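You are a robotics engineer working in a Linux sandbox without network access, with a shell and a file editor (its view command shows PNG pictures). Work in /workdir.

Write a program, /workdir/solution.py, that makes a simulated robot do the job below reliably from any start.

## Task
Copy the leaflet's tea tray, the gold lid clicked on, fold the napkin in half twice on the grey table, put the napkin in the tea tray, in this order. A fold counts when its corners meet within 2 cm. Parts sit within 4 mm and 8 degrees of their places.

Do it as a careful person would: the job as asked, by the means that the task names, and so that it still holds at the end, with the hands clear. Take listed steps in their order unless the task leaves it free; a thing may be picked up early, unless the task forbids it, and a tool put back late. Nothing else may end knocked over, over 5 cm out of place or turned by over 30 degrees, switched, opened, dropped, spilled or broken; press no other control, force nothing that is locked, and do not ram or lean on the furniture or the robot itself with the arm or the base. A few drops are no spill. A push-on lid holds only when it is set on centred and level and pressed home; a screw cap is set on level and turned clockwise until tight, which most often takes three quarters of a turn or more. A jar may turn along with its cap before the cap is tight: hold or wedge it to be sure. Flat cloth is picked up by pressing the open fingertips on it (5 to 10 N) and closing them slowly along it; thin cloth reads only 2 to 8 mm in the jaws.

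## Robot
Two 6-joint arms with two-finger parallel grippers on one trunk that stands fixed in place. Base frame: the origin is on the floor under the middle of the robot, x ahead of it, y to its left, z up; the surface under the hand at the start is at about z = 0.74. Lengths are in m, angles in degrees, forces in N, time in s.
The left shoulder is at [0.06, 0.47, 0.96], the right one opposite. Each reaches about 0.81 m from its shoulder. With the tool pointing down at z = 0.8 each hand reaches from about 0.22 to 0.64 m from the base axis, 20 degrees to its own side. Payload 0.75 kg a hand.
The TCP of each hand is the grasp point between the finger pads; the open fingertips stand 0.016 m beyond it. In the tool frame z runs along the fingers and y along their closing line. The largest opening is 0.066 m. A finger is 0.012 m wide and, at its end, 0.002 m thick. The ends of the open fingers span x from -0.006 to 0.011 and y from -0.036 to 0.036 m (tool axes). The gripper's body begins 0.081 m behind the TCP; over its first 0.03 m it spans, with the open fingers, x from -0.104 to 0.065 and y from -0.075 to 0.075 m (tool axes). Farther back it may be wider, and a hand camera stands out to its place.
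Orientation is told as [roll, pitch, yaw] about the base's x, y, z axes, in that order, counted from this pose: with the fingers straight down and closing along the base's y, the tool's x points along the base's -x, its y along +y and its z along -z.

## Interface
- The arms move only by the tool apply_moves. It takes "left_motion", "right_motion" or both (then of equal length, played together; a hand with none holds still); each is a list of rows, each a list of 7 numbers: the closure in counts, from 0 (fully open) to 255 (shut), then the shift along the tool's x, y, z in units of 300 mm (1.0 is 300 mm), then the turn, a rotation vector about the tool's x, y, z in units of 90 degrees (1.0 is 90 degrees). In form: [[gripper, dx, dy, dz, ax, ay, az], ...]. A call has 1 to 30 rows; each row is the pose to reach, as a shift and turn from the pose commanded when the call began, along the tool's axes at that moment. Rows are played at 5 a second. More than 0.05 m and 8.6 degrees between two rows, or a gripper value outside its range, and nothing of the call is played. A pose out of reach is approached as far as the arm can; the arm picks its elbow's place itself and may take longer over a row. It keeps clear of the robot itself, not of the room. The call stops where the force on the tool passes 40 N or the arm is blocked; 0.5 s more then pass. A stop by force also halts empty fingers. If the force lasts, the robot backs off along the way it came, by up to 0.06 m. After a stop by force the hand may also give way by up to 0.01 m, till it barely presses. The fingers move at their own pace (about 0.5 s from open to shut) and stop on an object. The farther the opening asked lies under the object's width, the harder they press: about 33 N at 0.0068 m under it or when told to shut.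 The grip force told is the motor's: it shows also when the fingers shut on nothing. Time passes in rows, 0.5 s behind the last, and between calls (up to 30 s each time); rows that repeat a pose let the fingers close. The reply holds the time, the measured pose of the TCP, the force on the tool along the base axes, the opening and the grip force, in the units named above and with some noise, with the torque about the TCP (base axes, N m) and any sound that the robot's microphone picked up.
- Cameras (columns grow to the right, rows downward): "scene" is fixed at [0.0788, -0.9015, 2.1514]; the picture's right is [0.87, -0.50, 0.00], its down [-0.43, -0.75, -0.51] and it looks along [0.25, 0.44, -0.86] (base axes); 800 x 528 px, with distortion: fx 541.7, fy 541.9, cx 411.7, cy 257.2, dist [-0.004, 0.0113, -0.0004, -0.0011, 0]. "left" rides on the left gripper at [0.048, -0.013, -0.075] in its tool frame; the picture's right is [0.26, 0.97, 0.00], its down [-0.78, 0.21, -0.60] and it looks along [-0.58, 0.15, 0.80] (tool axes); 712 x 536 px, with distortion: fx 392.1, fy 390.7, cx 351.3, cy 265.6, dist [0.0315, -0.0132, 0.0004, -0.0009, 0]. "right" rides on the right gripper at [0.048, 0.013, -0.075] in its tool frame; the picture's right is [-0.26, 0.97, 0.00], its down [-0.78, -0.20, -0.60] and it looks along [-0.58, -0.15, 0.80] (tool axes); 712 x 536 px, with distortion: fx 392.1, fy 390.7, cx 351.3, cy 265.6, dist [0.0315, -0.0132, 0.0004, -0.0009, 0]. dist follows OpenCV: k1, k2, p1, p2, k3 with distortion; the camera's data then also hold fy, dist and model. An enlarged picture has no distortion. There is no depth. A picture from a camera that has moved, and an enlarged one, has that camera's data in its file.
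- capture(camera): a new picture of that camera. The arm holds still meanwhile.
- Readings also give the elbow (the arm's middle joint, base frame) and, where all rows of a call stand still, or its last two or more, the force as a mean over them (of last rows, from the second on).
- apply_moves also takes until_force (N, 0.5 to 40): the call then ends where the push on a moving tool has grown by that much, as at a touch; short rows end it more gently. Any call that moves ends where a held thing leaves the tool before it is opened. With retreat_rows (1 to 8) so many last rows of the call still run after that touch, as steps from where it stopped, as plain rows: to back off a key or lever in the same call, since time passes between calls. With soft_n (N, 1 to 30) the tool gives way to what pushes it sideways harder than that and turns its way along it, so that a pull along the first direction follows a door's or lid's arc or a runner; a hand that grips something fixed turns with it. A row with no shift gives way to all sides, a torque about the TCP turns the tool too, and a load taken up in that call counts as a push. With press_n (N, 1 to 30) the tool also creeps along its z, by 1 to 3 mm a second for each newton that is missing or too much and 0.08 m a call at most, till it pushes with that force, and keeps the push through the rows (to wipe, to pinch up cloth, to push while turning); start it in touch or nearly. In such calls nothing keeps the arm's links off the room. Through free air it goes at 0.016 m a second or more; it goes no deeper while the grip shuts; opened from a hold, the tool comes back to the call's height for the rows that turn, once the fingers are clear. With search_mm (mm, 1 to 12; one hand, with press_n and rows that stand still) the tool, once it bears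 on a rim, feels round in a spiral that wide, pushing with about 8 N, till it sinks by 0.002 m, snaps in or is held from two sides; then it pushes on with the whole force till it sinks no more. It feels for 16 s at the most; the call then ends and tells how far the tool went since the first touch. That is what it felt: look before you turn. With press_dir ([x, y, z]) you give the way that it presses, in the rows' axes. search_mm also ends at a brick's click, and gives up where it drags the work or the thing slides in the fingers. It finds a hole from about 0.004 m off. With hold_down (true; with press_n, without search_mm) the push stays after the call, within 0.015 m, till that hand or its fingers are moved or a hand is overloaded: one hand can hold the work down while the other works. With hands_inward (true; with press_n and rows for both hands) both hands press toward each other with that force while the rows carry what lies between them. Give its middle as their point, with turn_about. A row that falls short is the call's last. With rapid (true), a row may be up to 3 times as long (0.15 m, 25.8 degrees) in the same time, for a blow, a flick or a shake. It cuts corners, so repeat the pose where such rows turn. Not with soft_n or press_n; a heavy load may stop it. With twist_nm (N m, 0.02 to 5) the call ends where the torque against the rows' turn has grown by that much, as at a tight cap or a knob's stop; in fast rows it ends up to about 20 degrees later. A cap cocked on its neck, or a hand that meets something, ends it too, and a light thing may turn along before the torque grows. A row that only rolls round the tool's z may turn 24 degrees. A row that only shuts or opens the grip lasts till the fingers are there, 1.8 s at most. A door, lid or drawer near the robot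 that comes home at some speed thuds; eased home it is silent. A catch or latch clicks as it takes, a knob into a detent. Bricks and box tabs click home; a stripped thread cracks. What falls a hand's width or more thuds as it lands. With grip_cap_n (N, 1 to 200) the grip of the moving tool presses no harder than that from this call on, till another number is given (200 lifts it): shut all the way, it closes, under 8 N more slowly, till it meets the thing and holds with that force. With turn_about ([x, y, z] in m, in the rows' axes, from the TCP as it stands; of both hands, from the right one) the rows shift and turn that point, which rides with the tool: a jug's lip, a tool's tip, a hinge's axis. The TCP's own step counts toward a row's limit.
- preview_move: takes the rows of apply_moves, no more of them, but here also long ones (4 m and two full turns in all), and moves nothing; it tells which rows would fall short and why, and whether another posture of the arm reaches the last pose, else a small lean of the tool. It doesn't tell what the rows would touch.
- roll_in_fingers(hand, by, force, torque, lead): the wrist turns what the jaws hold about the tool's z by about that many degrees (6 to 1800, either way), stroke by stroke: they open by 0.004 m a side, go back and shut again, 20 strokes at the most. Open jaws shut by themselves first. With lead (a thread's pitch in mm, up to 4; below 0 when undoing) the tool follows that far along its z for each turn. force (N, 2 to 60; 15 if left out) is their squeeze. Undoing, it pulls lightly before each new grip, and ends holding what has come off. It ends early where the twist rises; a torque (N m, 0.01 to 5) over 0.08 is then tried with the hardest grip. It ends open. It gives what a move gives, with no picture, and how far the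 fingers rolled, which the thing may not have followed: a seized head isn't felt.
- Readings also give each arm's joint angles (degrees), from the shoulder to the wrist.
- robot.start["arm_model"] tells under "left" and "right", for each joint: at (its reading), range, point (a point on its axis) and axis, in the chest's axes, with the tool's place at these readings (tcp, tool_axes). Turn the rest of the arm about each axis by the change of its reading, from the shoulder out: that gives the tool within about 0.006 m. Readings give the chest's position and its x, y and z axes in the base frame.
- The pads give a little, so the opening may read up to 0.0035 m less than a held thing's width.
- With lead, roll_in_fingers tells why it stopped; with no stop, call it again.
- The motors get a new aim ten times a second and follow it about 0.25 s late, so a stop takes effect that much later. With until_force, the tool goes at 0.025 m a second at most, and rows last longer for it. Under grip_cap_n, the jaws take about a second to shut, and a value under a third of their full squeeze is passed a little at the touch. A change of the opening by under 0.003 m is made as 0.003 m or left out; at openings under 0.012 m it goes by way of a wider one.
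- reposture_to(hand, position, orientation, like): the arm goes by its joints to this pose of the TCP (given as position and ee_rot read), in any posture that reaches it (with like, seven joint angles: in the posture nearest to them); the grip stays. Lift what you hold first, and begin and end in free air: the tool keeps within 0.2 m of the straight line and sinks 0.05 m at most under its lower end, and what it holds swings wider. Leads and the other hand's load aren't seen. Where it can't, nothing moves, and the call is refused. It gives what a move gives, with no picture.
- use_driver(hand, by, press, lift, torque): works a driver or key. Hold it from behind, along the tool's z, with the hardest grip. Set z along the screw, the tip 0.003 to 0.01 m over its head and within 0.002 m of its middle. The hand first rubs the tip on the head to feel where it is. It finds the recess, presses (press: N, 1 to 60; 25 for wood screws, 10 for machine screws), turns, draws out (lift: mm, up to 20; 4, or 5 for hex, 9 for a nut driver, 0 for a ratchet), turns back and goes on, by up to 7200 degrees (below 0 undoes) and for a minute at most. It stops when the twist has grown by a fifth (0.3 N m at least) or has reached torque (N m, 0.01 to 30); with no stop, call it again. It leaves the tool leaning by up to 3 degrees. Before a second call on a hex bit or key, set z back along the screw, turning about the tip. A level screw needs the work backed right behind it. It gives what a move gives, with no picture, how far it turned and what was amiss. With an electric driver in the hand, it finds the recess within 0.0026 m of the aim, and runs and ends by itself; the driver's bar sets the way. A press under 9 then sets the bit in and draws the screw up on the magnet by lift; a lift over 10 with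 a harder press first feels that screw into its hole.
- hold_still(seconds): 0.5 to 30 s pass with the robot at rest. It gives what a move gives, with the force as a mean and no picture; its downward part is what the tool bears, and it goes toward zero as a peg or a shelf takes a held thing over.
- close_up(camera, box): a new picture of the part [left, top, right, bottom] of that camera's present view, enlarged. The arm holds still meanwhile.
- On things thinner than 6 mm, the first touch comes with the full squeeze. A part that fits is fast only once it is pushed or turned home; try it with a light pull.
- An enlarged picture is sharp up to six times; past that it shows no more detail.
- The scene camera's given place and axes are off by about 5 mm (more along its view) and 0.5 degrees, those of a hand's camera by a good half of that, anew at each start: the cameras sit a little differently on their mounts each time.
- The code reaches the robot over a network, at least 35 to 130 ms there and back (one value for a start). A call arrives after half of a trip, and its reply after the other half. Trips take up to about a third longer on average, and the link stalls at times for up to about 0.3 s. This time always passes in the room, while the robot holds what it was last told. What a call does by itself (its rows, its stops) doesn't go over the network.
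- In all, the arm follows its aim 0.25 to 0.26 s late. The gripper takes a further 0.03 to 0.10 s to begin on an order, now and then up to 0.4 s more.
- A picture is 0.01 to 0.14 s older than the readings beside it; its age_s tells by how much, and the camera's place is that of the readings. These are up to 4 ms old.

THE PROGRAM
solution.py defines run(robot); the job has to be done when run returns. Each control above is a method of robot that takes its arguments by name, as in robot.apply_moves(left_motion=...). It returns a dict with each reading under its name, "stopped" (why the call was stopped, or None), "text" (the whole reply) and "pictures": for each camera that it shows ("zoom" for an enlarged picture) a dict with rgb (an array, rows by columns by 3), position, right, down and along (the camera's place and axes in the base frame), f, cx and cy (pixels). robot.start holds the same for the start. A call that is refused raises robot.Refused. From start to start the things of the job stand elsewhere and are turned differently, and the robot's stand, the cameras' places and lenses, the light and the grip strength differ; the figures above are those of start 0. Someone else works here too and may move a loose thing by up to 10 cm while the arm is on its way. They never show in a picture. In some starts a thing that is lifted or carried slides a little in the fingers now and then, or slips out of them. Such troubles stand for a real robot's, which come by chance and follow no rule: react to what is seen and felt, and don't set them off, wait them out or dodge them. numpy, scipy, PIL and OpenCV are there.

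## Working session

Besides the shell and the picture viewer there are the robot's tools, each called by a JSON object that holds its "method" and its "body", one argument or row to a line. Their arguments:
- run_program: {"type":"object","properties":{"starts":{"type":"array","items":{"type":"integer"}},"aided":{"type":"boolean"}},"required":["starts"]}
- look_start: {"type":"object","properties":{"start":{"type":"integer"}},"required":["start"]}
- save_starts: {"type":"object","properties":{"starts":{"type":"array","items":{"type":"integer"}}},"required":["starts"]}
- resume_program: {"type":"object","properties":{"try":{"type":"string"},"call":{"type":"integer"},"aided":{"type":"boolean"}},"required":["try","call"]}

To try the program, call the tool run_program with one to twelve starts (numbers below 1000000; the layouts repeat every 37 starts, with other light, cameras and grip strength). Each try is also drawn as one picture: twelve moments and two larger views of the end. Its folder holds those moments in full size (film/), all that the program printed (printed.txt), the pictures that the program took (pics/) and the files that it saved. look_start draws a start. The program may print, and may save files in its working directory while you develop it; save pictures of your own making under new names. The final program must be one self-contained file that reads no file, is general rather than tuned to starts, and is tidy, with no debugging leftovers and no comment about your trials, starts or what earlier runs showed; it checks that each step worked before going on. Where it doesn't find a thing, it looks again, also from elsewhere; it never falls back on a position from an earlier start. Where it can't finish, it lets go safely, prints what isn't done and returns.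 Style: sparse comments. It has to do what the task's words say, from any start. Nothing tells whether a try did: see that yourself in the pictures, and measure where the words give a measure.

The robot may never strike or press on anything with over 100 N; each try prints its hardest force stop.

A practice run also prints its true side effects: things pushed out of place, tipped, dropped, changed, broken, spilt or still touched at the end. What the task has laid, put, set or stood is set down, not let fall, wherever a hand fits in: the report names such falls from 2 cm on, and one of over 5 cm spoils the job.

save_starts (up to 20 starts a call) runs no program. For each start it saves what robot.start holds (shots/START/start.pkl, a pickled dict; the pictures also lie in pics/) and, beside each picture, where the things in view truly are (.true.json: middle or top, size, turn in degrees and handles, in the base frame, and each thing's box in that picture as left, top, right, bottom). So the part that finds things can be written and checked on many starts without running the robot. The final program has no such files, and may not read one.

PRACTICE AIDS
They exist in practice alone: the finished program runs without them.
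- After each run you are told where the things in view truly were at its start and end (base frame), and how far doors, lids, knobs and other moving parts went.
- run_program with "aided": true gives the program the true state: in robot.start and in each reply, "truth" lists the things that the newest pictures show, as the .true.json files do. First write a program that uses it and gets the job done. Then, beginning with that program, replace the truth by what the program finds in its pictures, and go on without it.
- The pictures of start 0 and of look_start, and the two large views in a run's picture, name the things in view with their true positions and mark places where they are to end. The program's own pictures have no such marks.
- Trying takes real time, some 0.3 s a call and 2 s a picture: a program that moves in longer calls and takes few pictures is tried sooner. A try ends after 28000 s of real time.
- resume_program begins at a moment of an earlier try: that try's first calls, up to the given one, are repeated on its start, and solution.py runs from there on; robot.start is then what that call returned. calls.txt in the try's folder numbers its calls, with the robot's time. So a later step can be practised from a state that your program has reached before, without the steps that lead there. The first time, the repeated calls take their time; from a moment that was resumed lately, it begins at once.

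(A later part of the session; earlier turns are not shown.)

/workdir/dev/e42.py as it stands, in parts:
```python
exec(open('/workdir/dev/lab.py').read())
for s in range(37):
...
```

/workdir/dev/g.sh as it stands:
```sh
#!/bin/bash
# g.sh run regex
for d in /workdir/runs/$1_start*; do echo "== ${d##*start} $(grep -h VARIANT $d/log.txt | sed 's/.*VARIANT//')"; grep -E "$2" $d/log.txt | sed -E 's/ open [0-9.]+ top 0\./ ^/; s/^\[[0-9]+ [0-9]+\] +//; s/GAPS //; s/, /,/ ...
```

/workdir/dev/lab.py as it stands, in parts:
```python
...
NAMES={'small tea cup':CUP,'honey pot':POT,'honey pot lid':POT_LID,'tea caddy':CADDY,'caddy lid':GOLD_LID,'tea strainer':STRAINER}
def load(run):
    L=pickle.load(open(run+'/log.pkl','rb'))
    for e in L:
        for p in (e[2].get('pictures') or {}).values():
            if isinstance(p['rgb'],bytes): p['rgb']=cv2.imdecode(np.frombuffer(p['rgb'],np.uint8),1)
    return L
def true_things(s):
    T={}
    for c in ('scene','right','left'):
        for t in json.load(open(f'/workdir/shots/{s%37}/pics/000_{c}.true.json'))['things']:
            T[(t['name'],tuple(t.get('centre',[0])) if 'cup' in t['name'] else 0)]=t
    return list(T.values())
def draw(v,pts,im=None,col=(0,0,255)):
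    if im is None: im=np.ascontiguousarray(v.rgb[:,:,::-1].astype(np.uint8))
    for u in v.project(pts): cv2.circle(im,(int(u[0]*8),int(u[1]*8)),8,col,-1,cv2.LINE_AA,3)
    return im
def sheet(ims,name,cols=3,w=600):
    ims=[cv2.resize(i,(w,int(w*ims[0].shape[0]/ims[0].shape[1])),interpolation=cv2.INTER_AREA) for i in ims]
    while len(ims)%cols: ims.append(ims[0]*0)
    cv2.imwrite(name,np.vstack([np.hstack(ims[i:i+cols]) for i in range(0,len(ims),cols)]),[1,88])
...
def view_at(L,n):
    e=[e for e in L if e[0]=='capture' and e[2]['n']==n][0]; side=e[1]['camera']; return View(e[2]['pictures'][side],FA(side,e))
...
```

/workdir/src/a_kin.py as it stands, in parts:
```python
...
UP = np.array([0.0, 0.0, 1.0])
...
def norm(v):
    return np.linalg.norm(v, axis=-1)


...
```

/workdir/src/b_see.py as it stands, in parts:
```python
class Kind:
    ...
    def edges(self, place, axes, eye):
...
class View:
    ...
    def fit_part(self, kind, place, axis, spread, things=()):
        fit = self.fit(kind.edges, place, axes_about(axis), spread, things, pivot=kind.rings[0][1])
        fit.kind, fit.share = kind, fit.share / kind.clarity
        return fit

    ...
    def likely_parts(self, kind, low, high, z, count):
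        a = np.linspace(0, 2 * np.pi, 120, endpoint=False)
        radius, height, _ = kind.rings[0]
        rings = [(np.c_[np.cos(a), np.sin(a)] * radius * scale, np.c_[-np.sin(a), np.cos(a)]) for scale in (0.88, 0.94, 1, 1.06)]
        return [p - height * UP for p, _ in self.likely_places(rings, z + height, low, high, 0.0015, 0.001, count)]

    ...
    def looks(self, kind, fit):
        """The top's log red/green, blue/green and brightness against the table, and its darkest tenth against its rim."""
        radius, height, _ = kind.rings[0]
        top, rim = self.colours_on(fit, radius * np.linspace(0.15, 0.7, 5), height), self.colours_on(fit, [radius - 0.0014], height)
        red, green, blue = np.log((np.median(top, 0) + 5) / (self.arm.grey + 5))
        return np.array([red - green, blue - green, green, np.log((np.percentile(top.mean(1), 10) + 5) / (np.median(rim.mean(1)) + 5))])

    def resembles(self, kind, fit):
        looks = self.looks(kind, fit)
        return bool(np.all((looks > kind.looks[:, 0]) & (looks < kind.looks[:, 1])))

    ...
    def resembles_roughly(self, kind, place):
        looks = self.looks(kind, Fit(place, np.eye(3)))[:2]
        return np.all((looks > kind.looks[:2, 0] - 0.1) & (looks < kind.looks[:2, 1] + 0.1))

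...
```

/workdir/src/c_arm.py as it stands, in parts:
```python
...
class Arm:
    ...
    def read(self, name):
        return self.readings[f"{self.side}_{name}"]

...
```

{"method": "run_program", "body": {
  "starts": [5,8,10,11,13,14,17,19,22,24,29,30],
  "aided": true
}}

```text
start 5: the program ran to its end; ended at 303 s after 178 calls; force stops 0; side effects: none; picture: runs/051_start5/film.png
truly, at the start (base frame, m): small tea cup middle [0.344, 0.464, 0.767], turned -113.0 degrees; small tea cup middle [0.314, 0.238, 0.767], turned -134.0 degrees; honey pot middle [0.554, 0.463, 0.777], turned 82.0 degrees; honey pot lid middle [0.426, 0.433, 0.754], turned 15.0 degrees; tea caddy middle [0.644, 0.33, 0.773], turned 104.0 degrees; tea strainer middle [0.283, 0.36, 0.754], turned 70.0 degrees; caddy lid middle [0.402, 0.287, 0.748], turned -109.0 degrees; napkin middle [0.478, -0.007, 0.74], its own corners [[0.296, 0.165, 0.741], [0.31, -0.178, 0.741], [0.651, -0.172, 0.741], [0.637, 0.172, 0.741]], 100% lying open; grey table top [0.585, -0.04, 0.74], turned -90.0 degrees; tea tray top [0.397, -0.385, 0.746], turned -90.0 degrees; tea tray middle [0.44, -0.385, 0.749], turned -90.0 degrees
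truly, at the end (base frame, m): small tea cup middle [0.553, -0.35, 0.773], turned -170.0 degrees; small tea cup middle [0.553, -0.28, 0.773], turned 177.0 degrees; honey pot middle [0.554, 0.463, 0.777], turned 82.0 degrees; honey pot lid middle [0.426, 0.433, 0.754], turned 15.0 degrees; tea caddy middle [0.644, 0.33, 0.773], turned 104.0 degrees; tea strainer middle [0.554, -0.28, 0.789], turned 31.0 degrees; caddy lid middle [0.402, 0.287, 0.748], turned -109.0 degrees; napkin middle [0.478, -0.007, 0.74], its own corners [[0.296, 0.165, 0.741], [0.31, -0.178, 0.741], [0.651, -0.172, 0.741], [0.637, 0.172, 0.741]], 100% lying open; grey table top [0.585, -0.04, 0.74], turned -90.0 degrees; tea tray top [0.397, -0.385, 0.746], turned -90.0 degrees; tea tray middle [0.44, -0.385, 0.749], turned -90.0 degrees; tea tray leaflet middle [0.799, -0.377, 0.873], turned -87.0 degrees
the honey pot is not where it was
the honey pot is not where it was
the honey pot is not where it was
the honey pot is not where it was
the honey pot is not where it was
the honey pot is not where it was
the honey pot is not where it was
the honey pot is not where it was
the honey pot is not where it was
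the honey pot is not where it was
Not done: laying the tea tray, the first fold, the second fold, putting the napkin in the tray, because the honey pot is not in its place.

start 8: the program ran to its end; ended at 745 s after 449 calls; force stops 0; side effects: none; picture: runs/051_start8/film.png
truly, at the start (base frame, m): small tea cup middle [0.301, 0.427, 0.767], turned -140.0 degrees; small tea cup middle [0.342, 0.226, 0.767], turned 172.0 degrees; honey pot middle [0.522, 0.357, 0.777], turned 59.0 degrees; honey pot lid middle [0.529, 0.464, 0.754], turned -69.0 degrees; tea caddy middle [0.405, 0.337, 0.773], turned -23.0 degrees; tea strainer middle [0.716, 0.221, 0.754], turned -177.0 degrees; caddy lid middle [0.408, 0.465, 0.748], turned -176.0 degrees; napkin middle [0.439, -0.03, 0.74], its own corners [[0.251, 0.135, 0.741], [0.277, -0.207, 0.741], [0.617, -0.189, 0.741], [0.593, 0.154, 0.741]], 100% lying open; grey table top [0.585, -0.04, 0.74], turned -90.0 degrees; tea tray top [0.396, -0.385, 0.746], turned -90.0 degrees
truly, at the end (base frame, m): small tea cup middle [0.552, -0.35, 0.773], turned 170.0 degrees; small tea cup middle [0.552, -0.28, 0.773], turned 118.0 degrees; honey pot middle [0.552, -0.42, 0.783], turned 11.0 degrees; honey pot lid middle [0.55, -0.421, 0.827], turned 175.0 degrees; tea caddy middle [0.552, -0.491, 0.779], turned -166.0 degrees; tea strainer middle [0.553, -0.28, 0.789], turned 104.0 degrees; caddy lid middle [0.552, -0.491, 0.81], turned 16.0 degrees; napkin middle [0.399, -0.329, 0.75], its own corners [[0.287, -0.279, 0.747], [0.316, -0.268, 0.747], [0.318, -0.251, 0.747], [0.307, -0.254, 0.747]], 28% lying open; grey table top [0.585, -0.04, 0.74], turned -90.0 degrees; tea tray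 top [0.396, -0.385, 0.746], turned -90.0 degrees; tea tray middle [0.439, -0.385, 0.749], turned -90.0 degrees; tea tray leaflet middle [0.79, -0.408, 0.873], turned -89.0 degrees
the napkin is not where it was
the napkin is not where it was

start 10: the program ran to its end; ended at 677 s after 428 calls; force stops 0; side effects: none; picture: runs/051_start10/film.png
truly, at the start (base frame, m): small tea cup middle [0.349, 0.366, 0.767], turned 14.0 degrees; small tea cup middle [0.3, 0.233, 0.767], turned 174.0 degrees; honey pot middle [0.541, 0.302, 0.777], turned -45.0 degrees; honey pot lid middle [0.434, 0.386, 0.754], turned -116.0 degrees; tea caddy middle [0.414, 0.267, 0.773], turned 105.0 degrees; tea strainer middle [0.662, 0.301, 0.754], turned 64.0 degrees; caddy lid middle [0.47, 0.476, 0.748], turned -37.0 degrees; napkin middle [0.474, -0.011, 0.74], its own corners [[0.28, 0.147, 0.741], [0.319, -0.194, 0.741], [0.659, -0.163, 0.741], [0.62, 0.179, 0.741]], 100% lying open; grey table top [0.585, -0.04, 0.74], turned -90.0 degrees; tea tray top [0.396, -0.385, 0.746], turned -90.0 degrees; tea tray middle [0.44, -0.385, 0.749], turned -90.0 degrees
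truly, at the end (base frame, m): small tea cup middle [0.553, -0.35, 0.773], turned -29.0 degrees; small tea cup middle [0.553, -0.28, 0.773], turned 124.0 degrees; honey pot middle [0.553, -0.42, 0.783], turned -87.0 degrees; honey pot lid middle [0.552, -0.419, 0.827], turned 149.0 degrees; tea caddy middle [0.554, -0.491, 0.779], turned -33.0 degrees; tea strainer middle [0.553, -0.28, 0.788], turned -4.0 degrees; caddy lid middle [0.554, -0.491, 0.81], turned 163.0 degrees; napkin middle [0.405, -0.33, 0.75], its own corners [[0.291, -0.274, 0.747], [0.338, -0.269, 0.747], [0.335, -0.243, 0.746], [0.326, -0.243, 0.747]], 29% lying open; grey table top [0.585, -0.04, 0.74], turned -90.0 degrees; tea tray top [0.396, -0.385, 0.746], turned -90.0 degrees; tea tray middle [0.44, -0.385, 0.749], turned -90.0 degrees; tea tray leaflet middle [0.769, -0.283, 0.873], turned -87.0 degrees
the honey pot is not where it was
the pot lid is not where it was

start 11: the program ran to its end; ended at 732 s after 458 calls; force stops 0; side effects: none; picture: runs/051_start11/film.png
truly, at the start (base frame, m): small tea cup middle [0.418, 0.308, 0.767], turned 120.0 degrees; small tea cup middle [0.317, 0.211, 0.767], turned 164.0 degrees; honey pot middle [0.667, 0.27, 0.777], turned -67.0 degrees; honey pot lid middle [0.254, 0.445, 0.754], turned 153.0 degrees; tea caddy middle [0.583, 0.434, 0.773], turned 101.0 degrees; tea strainer middle [0.425, 0.212, 0.754], turned -108.0 degrees; caddy lid middle [0.325, 0.335, 0.748], turned -79.0 degrees; napkin middle [0.394, -0.086, 0.74], its own corners [[0.215, 0.089, 0.741], [0.222, -0.254, 0.741], [0.564, -0.254, 0.741], [0.557, 0.089, 0.741]], 100% lying open; grey table top [0.535, -0.09, 0.74], turned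 -90.0 degrees; tea tray top [0.346, -0.435, 0.746], turned -90.0 degrees
truly, at the end (base frame, m): small tea cup middle [0.503, -0.4, 0.773], turned 89.0 degrees; small tea cup middle [0.503, -0.33, 0.773], turned 112.0 degrees; honey pot middle [0.503, -0.47, 0.783], turned 121.0 degrees; honey pot lid middle [0.501, -0.472, 0.827], turned 48.0 degrees; tea caddy middle [0.502, -0.541, 0.779], turned -74.0 degrees; tea strainer middle [0.502, -0.331, 0.788], turned -138.0 degrees; caddy lid middle [0.502, -0.541, 0.81], turned 146.0 degrees; napkin middle [0.342, -0.376, 0.75], its own corners [[0.252, -0.292, 0.76], [0.281, -0.297, 0.747], [0.285, -0.293, 0.746], [0.275, -0.293, 0.746]], 27% lying open; grey table top [0.535, -0.09, 0.74], turned -90.0 degrees; tea tray top [0.346, -0.435, 0.746], turned -90.0 degrees; tea tray middle [0.39, -0.435, 0.749], turned -90.0 degrees; tea tray leaflet middle [0.739, -0.382, 0.873], turned -97.0 degrees
the cup slipped out

start 13: the program ran to its end; ended at 562 s after 395 calls; force stops 0; side effects: none; picture: runs/051_start13/film.png
truly, at the start (base frame, m): small tea cup middle [0.485, 0.349, 0.767], turned -92.0 degrees; small tea cup middle [0.419, 0.266, 0.767], turned -153.0 degrees; honey pot middle [0.385, 0.393, 0.777], turned 178.0 degrees; honey pot lid middle [0.627, 0.474, 0.754], turned 155.0 degrees; tea caddy middle [0.584, 0.296, 0.773], turned -98.0 degrees; tea strainer middle [0.694, 0.327, 0.754], turned -49.0 degrees; caddy lid middle [0.329, 0.47, 0.748], turned 30.0 degrees; napkin middle [0.47, -0.009, 0.74], its own corners [[0.293, 0.168, 0.741], [0.296, -0.175, 0.741], [0.638, -0.179, 0.741], [0.635, 0.165, 0.741]], 100% lying open; grey table top [0.585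, -0.04, 0.74], turned -90.0 degrees; tea tray top [0.397, -0.385, 0.746], turned -90.0 degrees; tea tray middle [0.44, -0.385, 0.749], turned -90.0 degrees
truly, at the end (base frame, m): small tea cup middle [0.553, -0.35, 0.773], turned -140.0 degrees; small tea cup middle [0.553, -0.28, 0.773], turned 145.0 degrees; honey pot middle [0.553, -0.42, 0.783], turned 134.0 degrees; honey pot lid middle [0.614, -0.43, 0.755], turned 120.0 degrees; tea caddy middle [0.552, -0.491, 0.779], turned 113.0 degrees; tea strainer middle [0.554, -0.28, 0.788], turned -99.0 degrees; caddy lid middle [0.329, 0.47, 0.748], turned 30.0 degrees; napkin middle [0.47, -0.009, 0.74], its own corners [[0.293, 0.168, 0.741], [0.296, -0.175, 0.741], [0.638, -0.179, 0.741], [0.635, 0.165, 0.741]], 100% lying open; grey table top [0.585, -0.04, 0.74], turned -90.0 degrees; tea tray top [0.396, -0.385, 0.746], turned -90.0 degrees; tea tray middle [0.44, -0.385, 0.749], turned -90.0 degrees; tea tray leaflet middle [0.761, -0.316, 0.873], turned -86.0 degrees
the honey pot is not where it was
the pot lid is not on its seat
the grasp missed the pot lid
the grasp missed the pot lid
the grasp missed the pot lid
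the grasp missed the pot lid
the grasp missed the pot lid
the grasp missed the pot lid
the grasp missed the pot lid
the pot lid is not where it was
Not done: laying the tea tray, the first fold, the second fold, putting the napkin in the tray, because the pot lid is not in its place.

start 14: the program ran to its end; ended at 679 s after 434 calls; force stops 0; side effects: none; picture: runs/051_start14/film.png
truly, at the start (base frame, m): small tea cup middle [0.464, 0.251, 0.767], turned -67.0 degrees; small tea cup middle [0.377, 0.204, 0.767], turned -101.0 degrees; honey pot middle [0.41, 0.403, 0.777], turned -82.0 degrees; honey pot lid middle [0.294, 0.213, 0.754], turned -2.0 degrees; tea caddy middle [0.447, 0.122, 0.773], turned -145.0 degrees; tea strainer middle [0.73, 0.232, 0.754], turned 162.0 degrees; caddy lid middle [0.572, 0.213, 0.748], turned -134.0 degrees; napkin middle [0.469, -0.11, 0.74], its own corners [[0.273, 0.045, 0.741], [0.316, -0.296, 0.741], [0.656, -0.259, 0.741], [0.612, 0.082, 0.741]], 100% lying open; grey table top [0.585, -0.14, 0.74], turned -90.0 degrees; tea tray top [0.396, -0.485, 0.746], turned -90.0 degrees; tea tray middle [0.44, -0.485, 0.749], turned -90.0 degrees
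truly, at the end (base frame, m): small tea cup middle [0.553, -0.45, 0.773], turned 159.0 degrees; small tea cup middle [0.553, -0.38, 0.773], turned -168.0 degrees; honey pot middle [0.553, -0.521, 0.783], turned 126.0 degrees; honey pot lid middle [0.553, -0.521, 0.827], turned -79.0 degrees; tea caddy middle [0.553, -0.59, 0.779], turned 85.0 degrees; tea strainer middle [0.554, -0.38, 0.789], turned 149.0 degrees; caddy lid middle [0.553, -0.59, 0.81], turned 81.0 degrees; napkin middle [0.404, -0.423, 0.75], its own corners [[0.298, -0.363, 0.747], [0.325, -0.345, 0.747], [0.331, -0.344, 0.747], [0.336, -0.343, 0.747]], 27% lying open; grey table top [0.585, -0.14, 0.74], turned -90.0 degrees; tea tray top [0.396, -0.485, 0.746], turned -90.0 degrees; tea tray middle [0.44, -0.485, 0.749], turned -90.0 degrees; tea tray leaflet middle [0.807, -0.443, 0.873], turned -89.0 degrees

start 17: the program ran to its end; ended at 684 s after 418 calls; force stops 0; side effects: none; picture: runs/051_start17/film.png
truly, at the start (base frame, m): small tea cup middle [0.326, 0.367, 0.767], turned -86.0 degrees; small tea cup middle [0.481, 0.443, 0.767], turned -175.0 degrees; honey pot middle [0.684, 0.296, 0.777], turned 140.0 degrees; honey pot lid middle [0.396, 0.172, 0.754], turned -18.0 degrees; tea caddy middle [0.483, 0.283, 0.773], turned 135.0 degrees; tea strainer middle [0.593, 0.194, 0.754], turned 149.0 degrees; caddy lid middle [0.509, 0.171, 0.748], turned -98.0 degrees; napkin middle [0.464, -0.061, 0.74], its own corners [[0.246, 0.062, 0.741], [0.342, -0.268, 0.741], [0.672, -0.179, 0.741], [0.576, 0.15, 0.741]], 100% lying open; grey table top [0.585, -0.09, 0.74], turned -90.0 degrees; tea tray top [0.397, -0.435, 0.746], turned -90.0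 degrees; tea tray middle [0.44, -0.435, 0.749], turned -90.0 degrees
truly, at the end (base frame, m): small tea cup middle [0.553, -0.33, 0.773], turned -165.0 degrees; small tea cup middle [0.553, -0.4, 0.773], turned 120.0 degrees; honey pot middle [0.553, -0.47, 0.783], turned -6.0 degrees; honey pot lid middle [0.553, -0.47, 0.827], turned -96.0 degrees; tea caddy middle [0.551, -0.541, 0.779], turned -15.0 degrees; tea strainer middle [0.553, -0.331, 0.789], turned 110.0 degrees; caddy lid middle [0.551, -0.541, 0.81], turned 131.0 degrees; napkin middle [0.403, -0.373, 0.75], its own corners [[0.297, -0.306, 0.747], [0.327, -0.303, 0.747], [0.323, -0.293, 0.747], [0.32, -0.293, 0.748]], 26% lying open; grey table top [0.585, -0.09, 0.74], turned -90.0 degrees; tea tray top [0.397, -0.435, 0.746], turned -90.0 degrees; tea tray middle [0.44, -0.435, 0.749], turned -90.0 degrees; tea tray leaflet middle [0.805, -0.356, 0.873], turned -90.0 degrees

start 19: the program ran to its end; ended at 706 s after 434 calls; force stops 0; side effects: none; picture: runs/051_start19/film.png
truly, at the start (base frame, m): small tea cup middle [0.367, 0.386, 0.767], turned 100.0 degrees; small tea cup middle [0.358, 0.278, 0.767], turned -126.0 degrees; honey pot middle [0.644, 0.417, 0.777], turned -171.0 degrees; honey pot lid middle [0.289, 0.493, 0.754], turned -163.0 degrees; tea caddy middle [0.582, 0.299, 0.773], turned 119.0 degrees; tea strainer middle [0.704, 0.19, 0.754], turned -12.0 degrees; caddy lid middle [0.51, 0.455, 0.748], turned 178.0 degrees; napkin middle [0.506, -0.016, 0.74], its own corners [[0.296, 0.12, 0.741], [0.372, -0.215, 0.741], [0.706, -0.146, 0.746], [0.631, 0.188, 0.741]], 100% lying open; grey table top [0.585, -0.04, 0.74], turned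 -90.0 degrees; tea tray top [0.396, -0.385, 0.746], turned -90.0 degrees; tea tray middle [0.44, -0.385, 0.749], turned -90.0 degrees
truly, at the end (base frame, m): small tea cup middle [0.553, -0.35, 0.773], turned 43.0 degrees; small tea cup middle [0.553, -0.28, 0.773], turned 159.0 degrees; honey pot middle [0.553, -0.42, 0.783], turned 124.0 degrees; honey pot lid middle [0.551, -0.419, 0.827], turned 71.0 degrees; tea caddy middle [0.554, -0.49, 0.779], turned -42.0 degrees; tea strainer middle [0.554, -0.28, 0.788], turned -88.0 degrees; caddy lid middle [0.554, -0.49, 0.81], turned 11.0 degrees; napkin middle [0.399, -0.324, 0.75], its own corners [[0.311, -0.257, 0.749], [0.334, -0.249, 0.746], [0.301, -0.244, 0.747], [0.303, -0.251, 0.748]], 27% lying open; grey table top [0.585, -0.04, 0.74], turned -90.0 degrees; tea tray top [0.396, -0.385, 0.746], turned -90.0 degrees; tea tray middle [0.44, -0.385, 0.749], turned -90.0 degrees; tea tray leaflet middle [0.768, -0.347, 0.873], turned -95.0 degrees
the honey pot is not where it was

start 22: the program ran to its end; ended at 692 s after 434 calls; force stops 0; side effects: none; picture: runs/051_start22/film.png
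truly, at the start (base frame, m): small tea cup middle [0.642, 0.381, 0.767], turned 125.0 degrees; small tea cup middle [0.474, 0.231, 0.767], turned 109.0 degrees; honey pot middle [0.365, 0.254, 0.777], turned 150.0 degrees; honey pot lid middle [0.418, 0.502, 0.754], turned 115.0 degrees; tea caddy middle [0.449, 0.35, 0.773], turned 29.0 degrees; tea strainer middle [0.672, 0.205, 0.754], turned 98.0 degrees; caddy lid middle [0.369, 0.42, 0.748], turned -178.0 degrees; napkin middle [0.467, -0.017, 0.74], its own corners [[0.279, 0.148, 0.741], [0.304, -0.194, 0.741], [0.645, -0.176, 0.741], [0.621, 0.167, 0.741]], 100% lying open; grey table top [0.585, -0.04, 0.74], turned -90.0 degrees; tea tray top [0.396, -0.385, 0.746], turned -90.0 degrees; tea tray middle [0.44, -0.385, 0.749], turned -90.0 degrees
truly, at the end (base frame, m): small tea cup middle [0.553, -0.35, 0.773], turned 71.0 degrees; small tea cup middle [0.553, -0.28, 0.773], turned 42.0 degrees; honey pot middle [0.553, -0.421, 0.783], turned 179.0 degrees; honey pot lid middle [0.552, -0.422, 0.827], turned -1.0 degrees; tea caddy middle [0.553, -0.491, 0.779], turned -124.0 degrees; tea strainer middle [0.554, -0.28, 0.788], turned 49.0 degrees; caddy lid middle [0.553, -0.491, 0.81], turned 28.0 degrees; napkin middle [0.467, -0.011, 0.741], its own corners [[0.281, 0.147, 0.741], [0.296, -0.166, 0.741], [0.637, -0.177, 0.741], [0.623, 0.167, 0.741]], 100% lying open; grey table top [0.585, -0.04, 0.74], turned -90.0 degrees; tea tray top [0.396, -0.385, 0.746], turned -90.0 degrees; tea tray middle [0.44, -0.385, 0.749], turned -90.0 degrees; tea tray leaflet middle [0.776, -0.276, 0.873], turned -80.0 degrees
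the cup slipped out
the honey pot slipped out
the napkin is not where it was
the napkin is not where it was
the napkin is not where it was
Not done: the first fold, the second fold, putting the napkin in the tray, because the napkin is not where it was.

start 24: the program ran to its end; ended at 706 s after 427 calls; force stops 0; side effects: none; picture: runs/051_start24/film.png
truly, at the start (base frame, m): small tea cup middle [0.291, 0.558, 0.767], turned -157.0 degrees; small tea cup middle [0.297, 0.348, 0.767], turned -168.0 degrees; honey pot middle [0.391, 0.385, 0.777], turned -74.0 degrees; honey pot lid middle [0.445, 0.497, 0.754], turned -148.0 degrees; tea caddy middle [0.742, 0.293, 0.773], turned -163.0 degrees; tea strainer middle [0.581, 0.363, 0.754], turned 155.0 degrees; caddy lid middle [0.498, 0.351, 0.748], turned 99.0 degrees; napkin middle [0.455, 0.094, 0.74], its own corners [[0.266, 0.257, 0.741], [0.294, -0.085, 0.741], [0.635, -0.063, 0.741], [0.607, 0.279, 0.741]], 100% lying open; grey table top [0.585, 0.06, 0.74], turned -90.0 degrees; tea tray top [0.396, -0.285, 0.746], turned -90.0 degrees; tea tray middle [0.44, -0.285, 0.749], turned -90.0 degrees
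truly, at the end (base frame, m): small tea cup middle [0.553, -0.25, 0.773], turned 115.0 degrees; small tea cup middle [0.553, -0.18, 0.773], turned 131.0 degrees; honey pot middle [0.553, -0.32, 0.783], turned -120.0 degrees; honey pot lid middle [0.553, -0.321, 0.827], turned 110.0 degrees; tea caddy middle [0.554, -0.389, 0.779], turned 133.0 degrees; tea strainer middle [0.554, -0.18, 0.788], turned 108.0 degrees; caddy lid middle [0.554, -0.389, 0.81], turned 47.0 degrees; napkin middle [0.395, -0.22, 0.752], its own corners [[0.312, -0.143, 0.751], [0.317, -0.145, 0.747], [0.33, -0.143, 0.747], [0.327, -0.143, 0.747]], 24% lying open; grey table top [0.585, 0.06, 0.74], turned -90.0 degrees; tea tray top [0.396, -0.285, 0.746], turned -90.0 degrees; tea tray middle [0.44, -0.285, 0.749], turned -90.0 degrees; tea tray leaflet middle [0.776, -0.17, 0.873], turned -93.0 degrees
the honey pot is not where it was

start 29: the program ran to its end; ended at 691 s after 434 calls; force stops 0; side effects: none; picture: runs/051_start29/film.png
truly, at the start (base frame, m): small tea cup middle [0.331, 0.252, 0.767], turned 21.0 degrees; small tea cup middle [0.38, 0.484, 0.767], turned 77.0 degrees; honey pot middle [0.656, 0.387, 0.777], turned 41.0 degrees; honey pot lid middle [0.39, 0.346, 0.754], turned 121.0 degrees; tea caddy middle [0.537, 0.407, 0.773], turned 76.0 degrees; tea strainer middle [0.666, 0.279, 0.754], turned 157.0 degrees; caddy lid middle [0.553, 0.299, 0.748], turned -79.0 degrees; napkin middle [0.481, 0.017, 0.74], its own corners [[0.303, 0.193, 0.741], [0.308, -0.15, 0.741], [0.65, -0.152, 0.741], [0.645, 0.191, 0.741]], 100% lying open; grey table top [0.585, -0.04, 0.74], turned -90.0 degrees; tea tray top [0.396, -0.385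, 0.746], turned -90.0 degrees; tea tray middle [0.44, -0.385, 0.749], turned -90.0 degrees
truly, at the end (base frame, m): small tea cup middle [0.553, -0.28, 0.773], turned -36.0 degrees; small tea cup middle [0.553, -0.35, 0.773], turned 11.0 degrees; honey pot middle [0.553, -0.42, 0.783], turned -8.0 degrees; honey pot lid middle [0.554, -0.42, 0.827], turned 29.0 degrees; tea caddy middle [0.554, -0.491, 0.779], turned -83.0 degrees; tea strainer middle [0.554, -0.28, 0.789], turned 96.0 degrees; caddy lid middle [0.554, -0.491, 0.81], turned 132.0 degrees; napkin middle [0.399, -0.327, 0.749], its own corners [[0.288, -0.281, 0.747], [0.313, -0.255, 0.747], [0.317, -0.252, 0.747], [0.313, -0.25, 0.748]], 28% lying open; grey table top [0.585, -0.04, 0.74], turned -90.0 degrees; tea tray top [0.396, -0.385, 0.746], turned -90.0 degrees; tea tray middle [0.44, -0.385, 0.749], turned -90.0 degrees; tea tray leaflet middle [0.795, -0.346, 0.873], turned -92.0 degrees

start 30: the program ran to its end; ended at 681 s after 426 calls; force stops 0; side effects: none; picture: runs/051_start30/film.png
truly, at the start (base frame, m): small tea cup middle [0.337, 0.454, 0.767], turned -113.0 degrees; small tea cup middle [0.3, 0.337, 0.767], turned 89.0 degrees; honey pot middle [0.407, 0.266, 0.777], turned -6.0 degrees; honey pot lid middle [0.488, 0.336, 0.754], turned 94.0 degrees; tea caddy middle [0.497, 0.255, 0.773], turned 69.0 degrees; tea strainer middle [0.687, 0.309, 0.754], turned 141.0 degrees; caddy lid middle [0.586, 0.445, 0.748], turned -90.0 degrees; napkin middle [0.456, -0.003, 0.74], its own corners [[0.262, 0.155, 0.741], [0.3, -0.186, 0.741], [0.64, -0.155, 0.741], [0.603, 0.186, 0.741]], 100% lying open; grey table top [0.585, -0.04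, 0.74], turned -90.0 degrees; tea tray top [0.396, -0.385, 0.746], turned -90.0 degrees; tea tray middle [0.44, -0.385, 0.749], turned -90.0 degrees
truly, at the end (base frame, m): small tea cup middle [0.553, -0.35, 0.773], turned -172.0 degrees; small tea cup middle [0.553, -0.28, 0.773], turned 21.0 degrees; honey pot middle [0.553, -0.42, 0.783], turned -37.0 degrees; honey pot lid middle [0.554, -0.42, 0.827], turned 0.0 degrees; tea caddy middle [0.553, -0.491, 0.779], turned -72.0 degrees; tea strainer middle [0.553, -0.28, 0.788], turned 83.0 degrees; caddy lid middle [0.553, -0.491, 0.81], turned 104.0 degrees; napkin middle [0.397, -0.326, 0.749], its own corners [[0.288, -0.261, 0.747], [0.317, -0.258, 0.747], [0.325, -0.244, 0.747], [0.312, -0.243, 0.747]], 28% lying open; grey table top [0.585, -0.04, 0.74], turned -90.0 degrees; tea tray top [0.396, -0.385, 0.746], turned -90.0 degrees; tea tray middle [0.44, -0.385, 0.749], turned -90.0 degrees; tea tray leaflet middle [0.817, -0.278, 0.873], turned -90.0 degrees
```

```bash
cd /workdir && dev/g.sh 051 "FOLD|IN TRAY|hang0|inset|STOPPED|Error|Trace" 150
```

```text
== 10 
FOLD 1 [[5,-8,-1],[5,-8,0],[2,-344,-1],[2,-344,0]] S 352 top 0.755
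inset [4.8 5.2]
inset [7.6 8.4]
2 hang0 [[13,0,-5],[0,3,-8],[23,-28,1],[10,-25,-2]] S 36 top 0.95
FOLD 2 [[14,4,0],[-5,32,1],[30,-31,-1],[11,-3,0]] S 43 top 0.774
IN TRAY [[32,43,1],[-4,33,1],[47,10,-1],[11,0,-1]] S 60 top 0.778
IN TRAY [[35,31,0],[-3,26,-1],[47,5,0],[9,0,-1]] S 53 top 0.776
== 11 
call 31 STOPPED stopped in row 7 (left hand): the held thing left the tool; the commanded pose is now the measured one
FOLD 1 [[8,-7,0],[5,-6,0],[-15,-344,0],[-18,-343,0]] S 350 top 0.755
inset [4.8 4.8]
inset [8.  8.8]
2 hang0 [[10,-2,-2],[0,11,-7],[22,-50,0],[12,-37,-5]] S 54 top 0.944
FOLD 2 [[12,1,0],[-5,23,1],[30,-22,-1],[13,0,0]] S 37 top 0.777
IN TRAY [[21,8,0],[2,15,1],[29,-5,-1],[10,2,0]] S 32 top 0.778
IN TRAY [[23,-1,-14],[4,4,-1],[29,-5,-13],[10,0,0]] S 35 top 0.778
== 13 
== 14 
call 358 STOPPED stopped in row 4 (right hand): the held thing left the tool; the commanded pose is now the measured one
FOLD 1 [[9,-7,0],[7,-7,0],[-9,-343,0],[-11,-343,0]] S 350 top 0.754
inset [4.4 5.6]
inset [7.6 8.8]
2 hang0 [[21,3,-3],[0,1,-6],[14,-15,2],[-7,-17,-1]] S 21 top 0.948
FOLD 2 [[23,2,0],[7,14,0],[13,-14,0],[-3,-2,0]] S 23 top 0.768
IN TRAY [[38,32,1],[6,10,0],[28,22,0],[-4,0,-1]] S 49 top 0.772
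IN TRAY [[38,20,0],[6,1,0],[27,18,0],[-5,-1,0]] S 42 top 0.771
== 17 
FOLD 1 [[3,-11,-1],[9,-10,0],[0,-344,-1],[6,-343,0]] S 354 top 0.757
inset [5.6 6.8]
inset [8.  9.6]
2 hang0 [[11,-4,-3],[1,-2,-8],[14,-35,3],[4,-33,-2]] S 40 top 0.947
FOLD 2 [[12,-1,-1],[-6,15,1],[22,-17,-2],[4,-1,0]] S 27 top 0.78
IN TRAY [[21,14,1],[-5,11,0],[30,5,0],[4,2,-1]] S 30 top 0.771
IN TRAY [[23,13,1],[-4,10,0],[30,3,0],[3,0,-1]] S 30 top 0.769
== 19 
FOLD 1 [[6,10,-1],[-33,9,0],[20,-342,-1],[-19,-343,0]] S 352 top 0.757
inset [6. 6.]
inset [8. 8.]
call 376 STOPPED stopped in row 5 (left hand): the held thing left the tool; the commanded pose is now the measured one
call 378 STOPPED stopped in row 3 (left hand): the held thing left the tool; the commanded pose is now the measured one
2 hang0 [[-17,-17,2],[-41,-4,4],[16,-36,-1],[-8,-23,1]] S 47 top 0.947
FOLD 2 [[-18,-5,-1],[-30,12,1],[8,-18,-3],[-4,-1,-1]] S 32 top 0.766
IN TRAY [[-8,5,-1],[-32,4,0],[22,9,-2],[-2,8,-1]] S 32 top 0.772
IN TRAY [[-8,6,-1],[-33,5,1],[23,8,-3],[-2,7,-1]] S 33 top 0.769
== 22 
call 47 STOPPED stopped in row 7 (right hand): the held thing left the tool; the commanded pose is now the measured one
call 182 STOPPED stopped in row 11 (right hand): the held thing left the tool; the commanded pose is now the measured one
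== 24 
FOLD 1 [[4,-7,0],[4,-7,0],[-3,-344,0],[-3,-344,0]] S 351 top 0.755
inset [-1.2 -2. ]
inset [5.2 5.2]
inset [8.  8.4]
call 377 STOPPED stopped in row 5 (left hand): the held thing left the tool; the commanded pose is now the measured one
call 379 STOPPED stopped in row 4 (left hand): the held thing left the tool; the commanded pose is now the measured one
2 hang0 [[13,0,-3],[4,7,-6],[14,-7,2],[5,0,-1]] S 18 top 0.946
FOLD 2 [[15,2,-1],[10,22,0],[12,-23,-1],[7,-3,0]] S 25 top 0.765
IN TRAY [[15,3,0],[13,17,0],[4,-16,0],[2,-2,0]] S 21 top 0.79
IN TRAY [[15,0,-4],[13,2,0],[5,-2,-4],[3,0,0]] S 18 top 0.79
== 29 
FOLD 1 [[4,-7,-1],[5,-7,0],[0,-344,-1],[1,-344,0]] S 351 top 0.756
inset [4.4 4.4]
inset [7.2 8. ]
2 hang0 [[14,-2,-4],[3,1,-7],[15,-25,1],[4,-22,-2]] S 30 top 0.949
FOLD 2 [[16,3,1],[5,9,0],[16,-11,0],[5,-5,-1]] S 21 top 0.77
IN TRAY [[19,34,-14],[4,4,0],[20,29,-15],[5,-1,-1]] S 43 top 0.771
IN TRAY [[25,31,1],[4,3,0],[25,26,0],[4,-2,-1]] S 41 top 0.777
== 30 
FOLD 1 [[3,-7,-1],[3,-8,-1],[-3,-343,0],[-3,-344,0]] S 351 top 0.754
inset [-0.4 -0.8]
inset [4.8 4.8]
inset [10.  10.4]
call 370 STOPPED stopped in row 6 (left hand): the held thing left the tool; the commanded pose is now the measured one
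call 372 STOPPED stopped in row 3 (left hand): the held thing left the tool; the commanded pose is now the measured one
2 hang0 [[9,-1,-2],[3,3,-6],[17,-40,3],[11,-36,-1]] S 43 top 0.946
FOLD 2 [[11,1,0],[11,23,0],[20,-30,0],[20,-8,0]] S 36 top 0.771
IN TRAY [[12,13,0],[9,17,0],[18,-2,0],[15,2,0]] S 30 top 0.77
IN TRAY [[24,18,0],[8,14,0],[29,3,0],[13,-1,0]] S 40 top 0.775
== 5 
== 8 
FOLD 1 [[4,-8,-1],[2,-8,0],[-3,-344,-1],[-5,-344,0]] S 352 top 0.755
inset [4.4 4. ]
inset [8.  8.4]
2 hang0 [[10,2,-3],[1,11,-7],[17,-30,1],[8,-21,-3]] S 34 top 0.949
FOLD 2 [[13,2,0],[5,20,0],[20,-17,0],[12,1,0]] S 26 top 0.771
IN TRAY [[14,27,-18],[1,17,0],[24,14,-18],[11,4,0]] S 43 top 0.775
IN TRAY [[20,25,0],[2,17,0],[29,11,0],[11,3,0]] S 41 top 0.77
```

```bash
cd /workdir && grep -n "" runs/051_start5/log.txt | tail -12 | cut -c1-150; grep "capture" runs/051_start5/calls.txt | tail -12 | tr '\n' ' '; cat > dev/e43.py <<'E'
exec(open('/workdir/dev/lab.py').read())
run=sys.argv[1]; L=load(run); s=int(run.split('start')[1]); kind=eval(sys.argv[2])
T=true_things(s); p=[np.array(t['centre']) for t in T if NAMES.get(t['name']) is kind][0]
ims=[]
for n in map(int,sys.argv[3].split(',')):
    v=view_at(L,n)
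    for pl in v.likely_parts(kind,p[:2]-.13,p[:2]+.13,.74,6):
        fit=v.fit_part(kind,pl,UP,[.004,.004,.006,.02,.02,0])
        print(n,((pl-p)*1000).round(),'share %.2f n %d inview %.2f'%(fit.share,fit.count,fit.in_view),v.looks(kind,fit),v.resembles_roughly(kind,pl),v.resembles(kind,fit),((fit.place-p)*1000).round())
        if norm((pl-p)[:2])<.02: ims.append(draw(v,kind.edges(fit.place,fit.axes,v.eye)[0]))
    ims.append(draw(v,np.zeros((0,3))))
sheet(ims,sys.argv[4],3,520)
E
```

```text
49:[117 194]     opening 0.0554 miss [-1.5 -0.  -2.6]
50:[120 200]     held strainer share 0.81 n 88 moved [-1.  -0.9 -3.8] tilt [0.4 0.5]
51:[120 200]     tray fit 0.85 74 [ 0.4 -0.2 -0.5]
52:[122 205]     held strainer share 0.82 n 88 moved [ 0.  -0.1 -0.1] tilt [0.2 0.2]
53:[122 205]     tray fit 0.85 34 [ 0.3 -0.5 -0.8]
54:[122 205]     over seat [-1.6  1.1 44.9]
55:[127 209]     held strainer share 0.85 n 88 moved [-0.  0. -0.] tilt [-0.2  0. ]
56:[127 209]     tray fit 0.87 26 [ 0.2 -0.3 -1.3]
57:[127 209]     over seat [ 0.8 -0.3 30.8]
58:[128 212]     seated [ 0.9  0.1 -0.3] F [-1.4, 0.0, 9.0]
59:[133 217]     tray fit 0.91 45 [-0.  -0.7 -0.1]
60:[133 217]     after strainer share 0.85 n 92 off [ 0.9 -0.1  0.2] tilt [-0.   0.1]
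151 252.2 s capture 153 255.4 s capture 155 259.7 s capture 157 262.9 s capture 159 267.5 s capture 161 270.9 s capture 163 275.7 s capture 165 279.0 s capture 167 283.3 s capture 169 286.7 s capture 171 291.2 s capture 173 294.4 s capture 
```

```bash
cd /workdir && python dev/e43.py runs/051_start5 POT 167,169 dev/n106.jpg; grep -h "take honey" -B3 runs/051_start{10,13,19,24}/log.txt | cut -c1-120; grep -c . runs/051_start*/printed.txt
```

```text
167 [ -8.  -2. -37.] share 0.42 n 121 inview 0.96 [ 0.07 -0.05 -0.82 -1.53] True True [ -7.  -1. -43.]
167 [ -4.  76. -37.] share 0.11 n 155 inview 1.00 [ 0.16 -0.07  0.22 -0.07] True False [ -4.  72. -36.]
167 [-25.  71. -37.] share 0.11 n 119 inview 0.78 [ 0.13 -0.06  0.29  0.02] True False [-26.  72. -38.]
167 [ 43. -85. -37.] share 0.20 n 58 inview 0.37 [ 0.13 -0.04 -3.61 -3.23] False False [ 45. -84. -37.]
167 [-41.  71. -37.] share 0.15 n 69 inview 0.45 [ 0.14 -0.06  0.29 -0.05] True False [-43.  72. -37.]
167 [-11.  37. -37.] share 0.10 n 132 inview 0.95 [ 0.01  0.01  0.05 -0.14] True False [-14.  36. -37.]
169 [  83. -128.  -37.] share 0.53 n 161 inview 1.00 [ 0.23 -0.27 -1.07 -0.81] True False [  85. -128.  -36.]
169 [-127.  -44.  -37.] share 0.65 n 134 inview 1.00 [ 0.09 -0.04  0.34  0.45] True False [-127.  -40.  -47.]
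169 [  1.   4. -37.] share 0.76 n 153 inview 0.97 [ 0.07 -0.06 -0.53 -1.19] True True [ -0.   3. -36.]
169 [  34. -118.  -37.] share 0.35 n 155 inview 1.00 [ 1.01 -0.08 -1.04 -0.27] False False [  32. -117.  -37.]
169 [-22. -13. -37.] share 0.30 n 155 inview 1.00 [ 0.11 -0.04  0.34  0.27] True False [-25. -15. -48.]
169 [-94.  67. -37.] share 0.13 n 152 inview 0.97 [ 0.14 -0.05  0.27 -0.05] True False [-94.  65. -36.]
[143 222]     seated [ 0.7 -0.5  0.5] F [-2.3, -0.5, 9.2]
[148 227]     tray fit 0.92 41 [-0.  -0.4 -0.1]
[148 227]     after strainer share 0.85 n 96 off [0.5 0.1 0.6] tilt [-0.2  0.1]
[154 238]   take honey pot left lean 0 off [ 0.3  0.5 -1.3]
--
[157 244]     opening 0.05 miss [1.2 0.  1.5]
[160 249]     held honey pot share 0.82 n 122 moved [-0.3  0.4  1.4] tilt [ 0.2 -0. ]
[161 252]     set down [ 1.   0.4 -2.4] F [-0.1, 0.0, 5.5]
[169 264]   take honey pot right lean 0 off [ 0.1  0.2 -0.6]
--
[150 228]     seated [ 0.2 -0.  -1.1] F [-0.6, -1.2, 5.8]
[155 232]     tray fit 0.90 39 [-0.9 -0.4 -0.2]
[155 232]     after strainer share 0.86 n 91 off [ 1.4  0.2 -0.8] tilt [-0.   0.2]
[161 244]   take honey pot left lean 0 off [0.2 0.2 0.1]
--
[165 250]     opening 0.0512 miss [-0.6  0.9 -0.7]
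[168 256]     held honey pot share 0.80 n 124 moved [-0.4  1.  -0.3] tilt [ 0.1 -0.4]
[169 258]     set down [-1.4  1.  -2.5] F [-2.4, 4.6, 5.1]
[177 271]   take honey pot right lean 0 off [0.3 4.  1.4]
--
[138 216]     seated [0.4 0.1 0.4] F [0.2, -0.8, 10.0]
[143 221]     tray fit 0.92 43 [-0.2 -0.5 -0.1]
[143 221]     after strainer share 0.79 n 96 off [0.6 0.3 0.7] tilt [-0.1  0.3]
[145 225]   take honey pot left lean 5 off [ 0.  -0.4 -1.9]
--
[150 233]     opening 0.0509 miss [0.2 0.4 1.4]
[154 242]     held honey pot share 0.78 n 123 moved [-0.3  0.2  0.1] tilt [ 0.7 -0.5]
[155 244]     set down [0.3 1.  0.5] F [0.2, 1.4, 11.2]
[167 265]   take honey pot right lean 0 off [-0.7 -0.1 -0.1]
--
[133 232]     seated [ 1.2 -0.1  0.8] F [-1.2, -1.3, 11.9]
[138 236]     tray fit 0.78 35 [-0.2  0.2 -0.3]
[138 236]     after strainer share 0.83 n 96 off [1.  0.1 1. ] tilt [-0.1 -0.3]
[155 270]   take honey pot left lean 0 off [ 0.5  0.  -0.1]
--
[158 276]     opening 0.051 miss [ 1.  -0.5  0.9]
[161 281]     held honey pot share 0.72 n 121 moved [-0.4  0.5 -0.4] tilt [ 0.4 -0.3]
[162 283]     set down [ 0.5  1.6 -2.1] F [-0.5, 1.1, 5.2]
[170 296]   take honey pot right lean 0 off [ 0.2  0.1 -0.4]
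runs/051_start10/printed.txt:2
runs/051_start11/printed.txt:1
runs/051_start13/printed.txt:11
runs/051_start14/printed.txt:0
runs/051_start17/printed.txt:0
runs/051_start19/printed.txt:1
runs/051_start22/printed.txt:6
runs/051_start24/printed.txt:1
runs/051_start29/printed.txt:0
runs/051_start30/printed.txt:0
runs/051_start5/printed.txt:11
runs/051_start8/printed.txt:2
```

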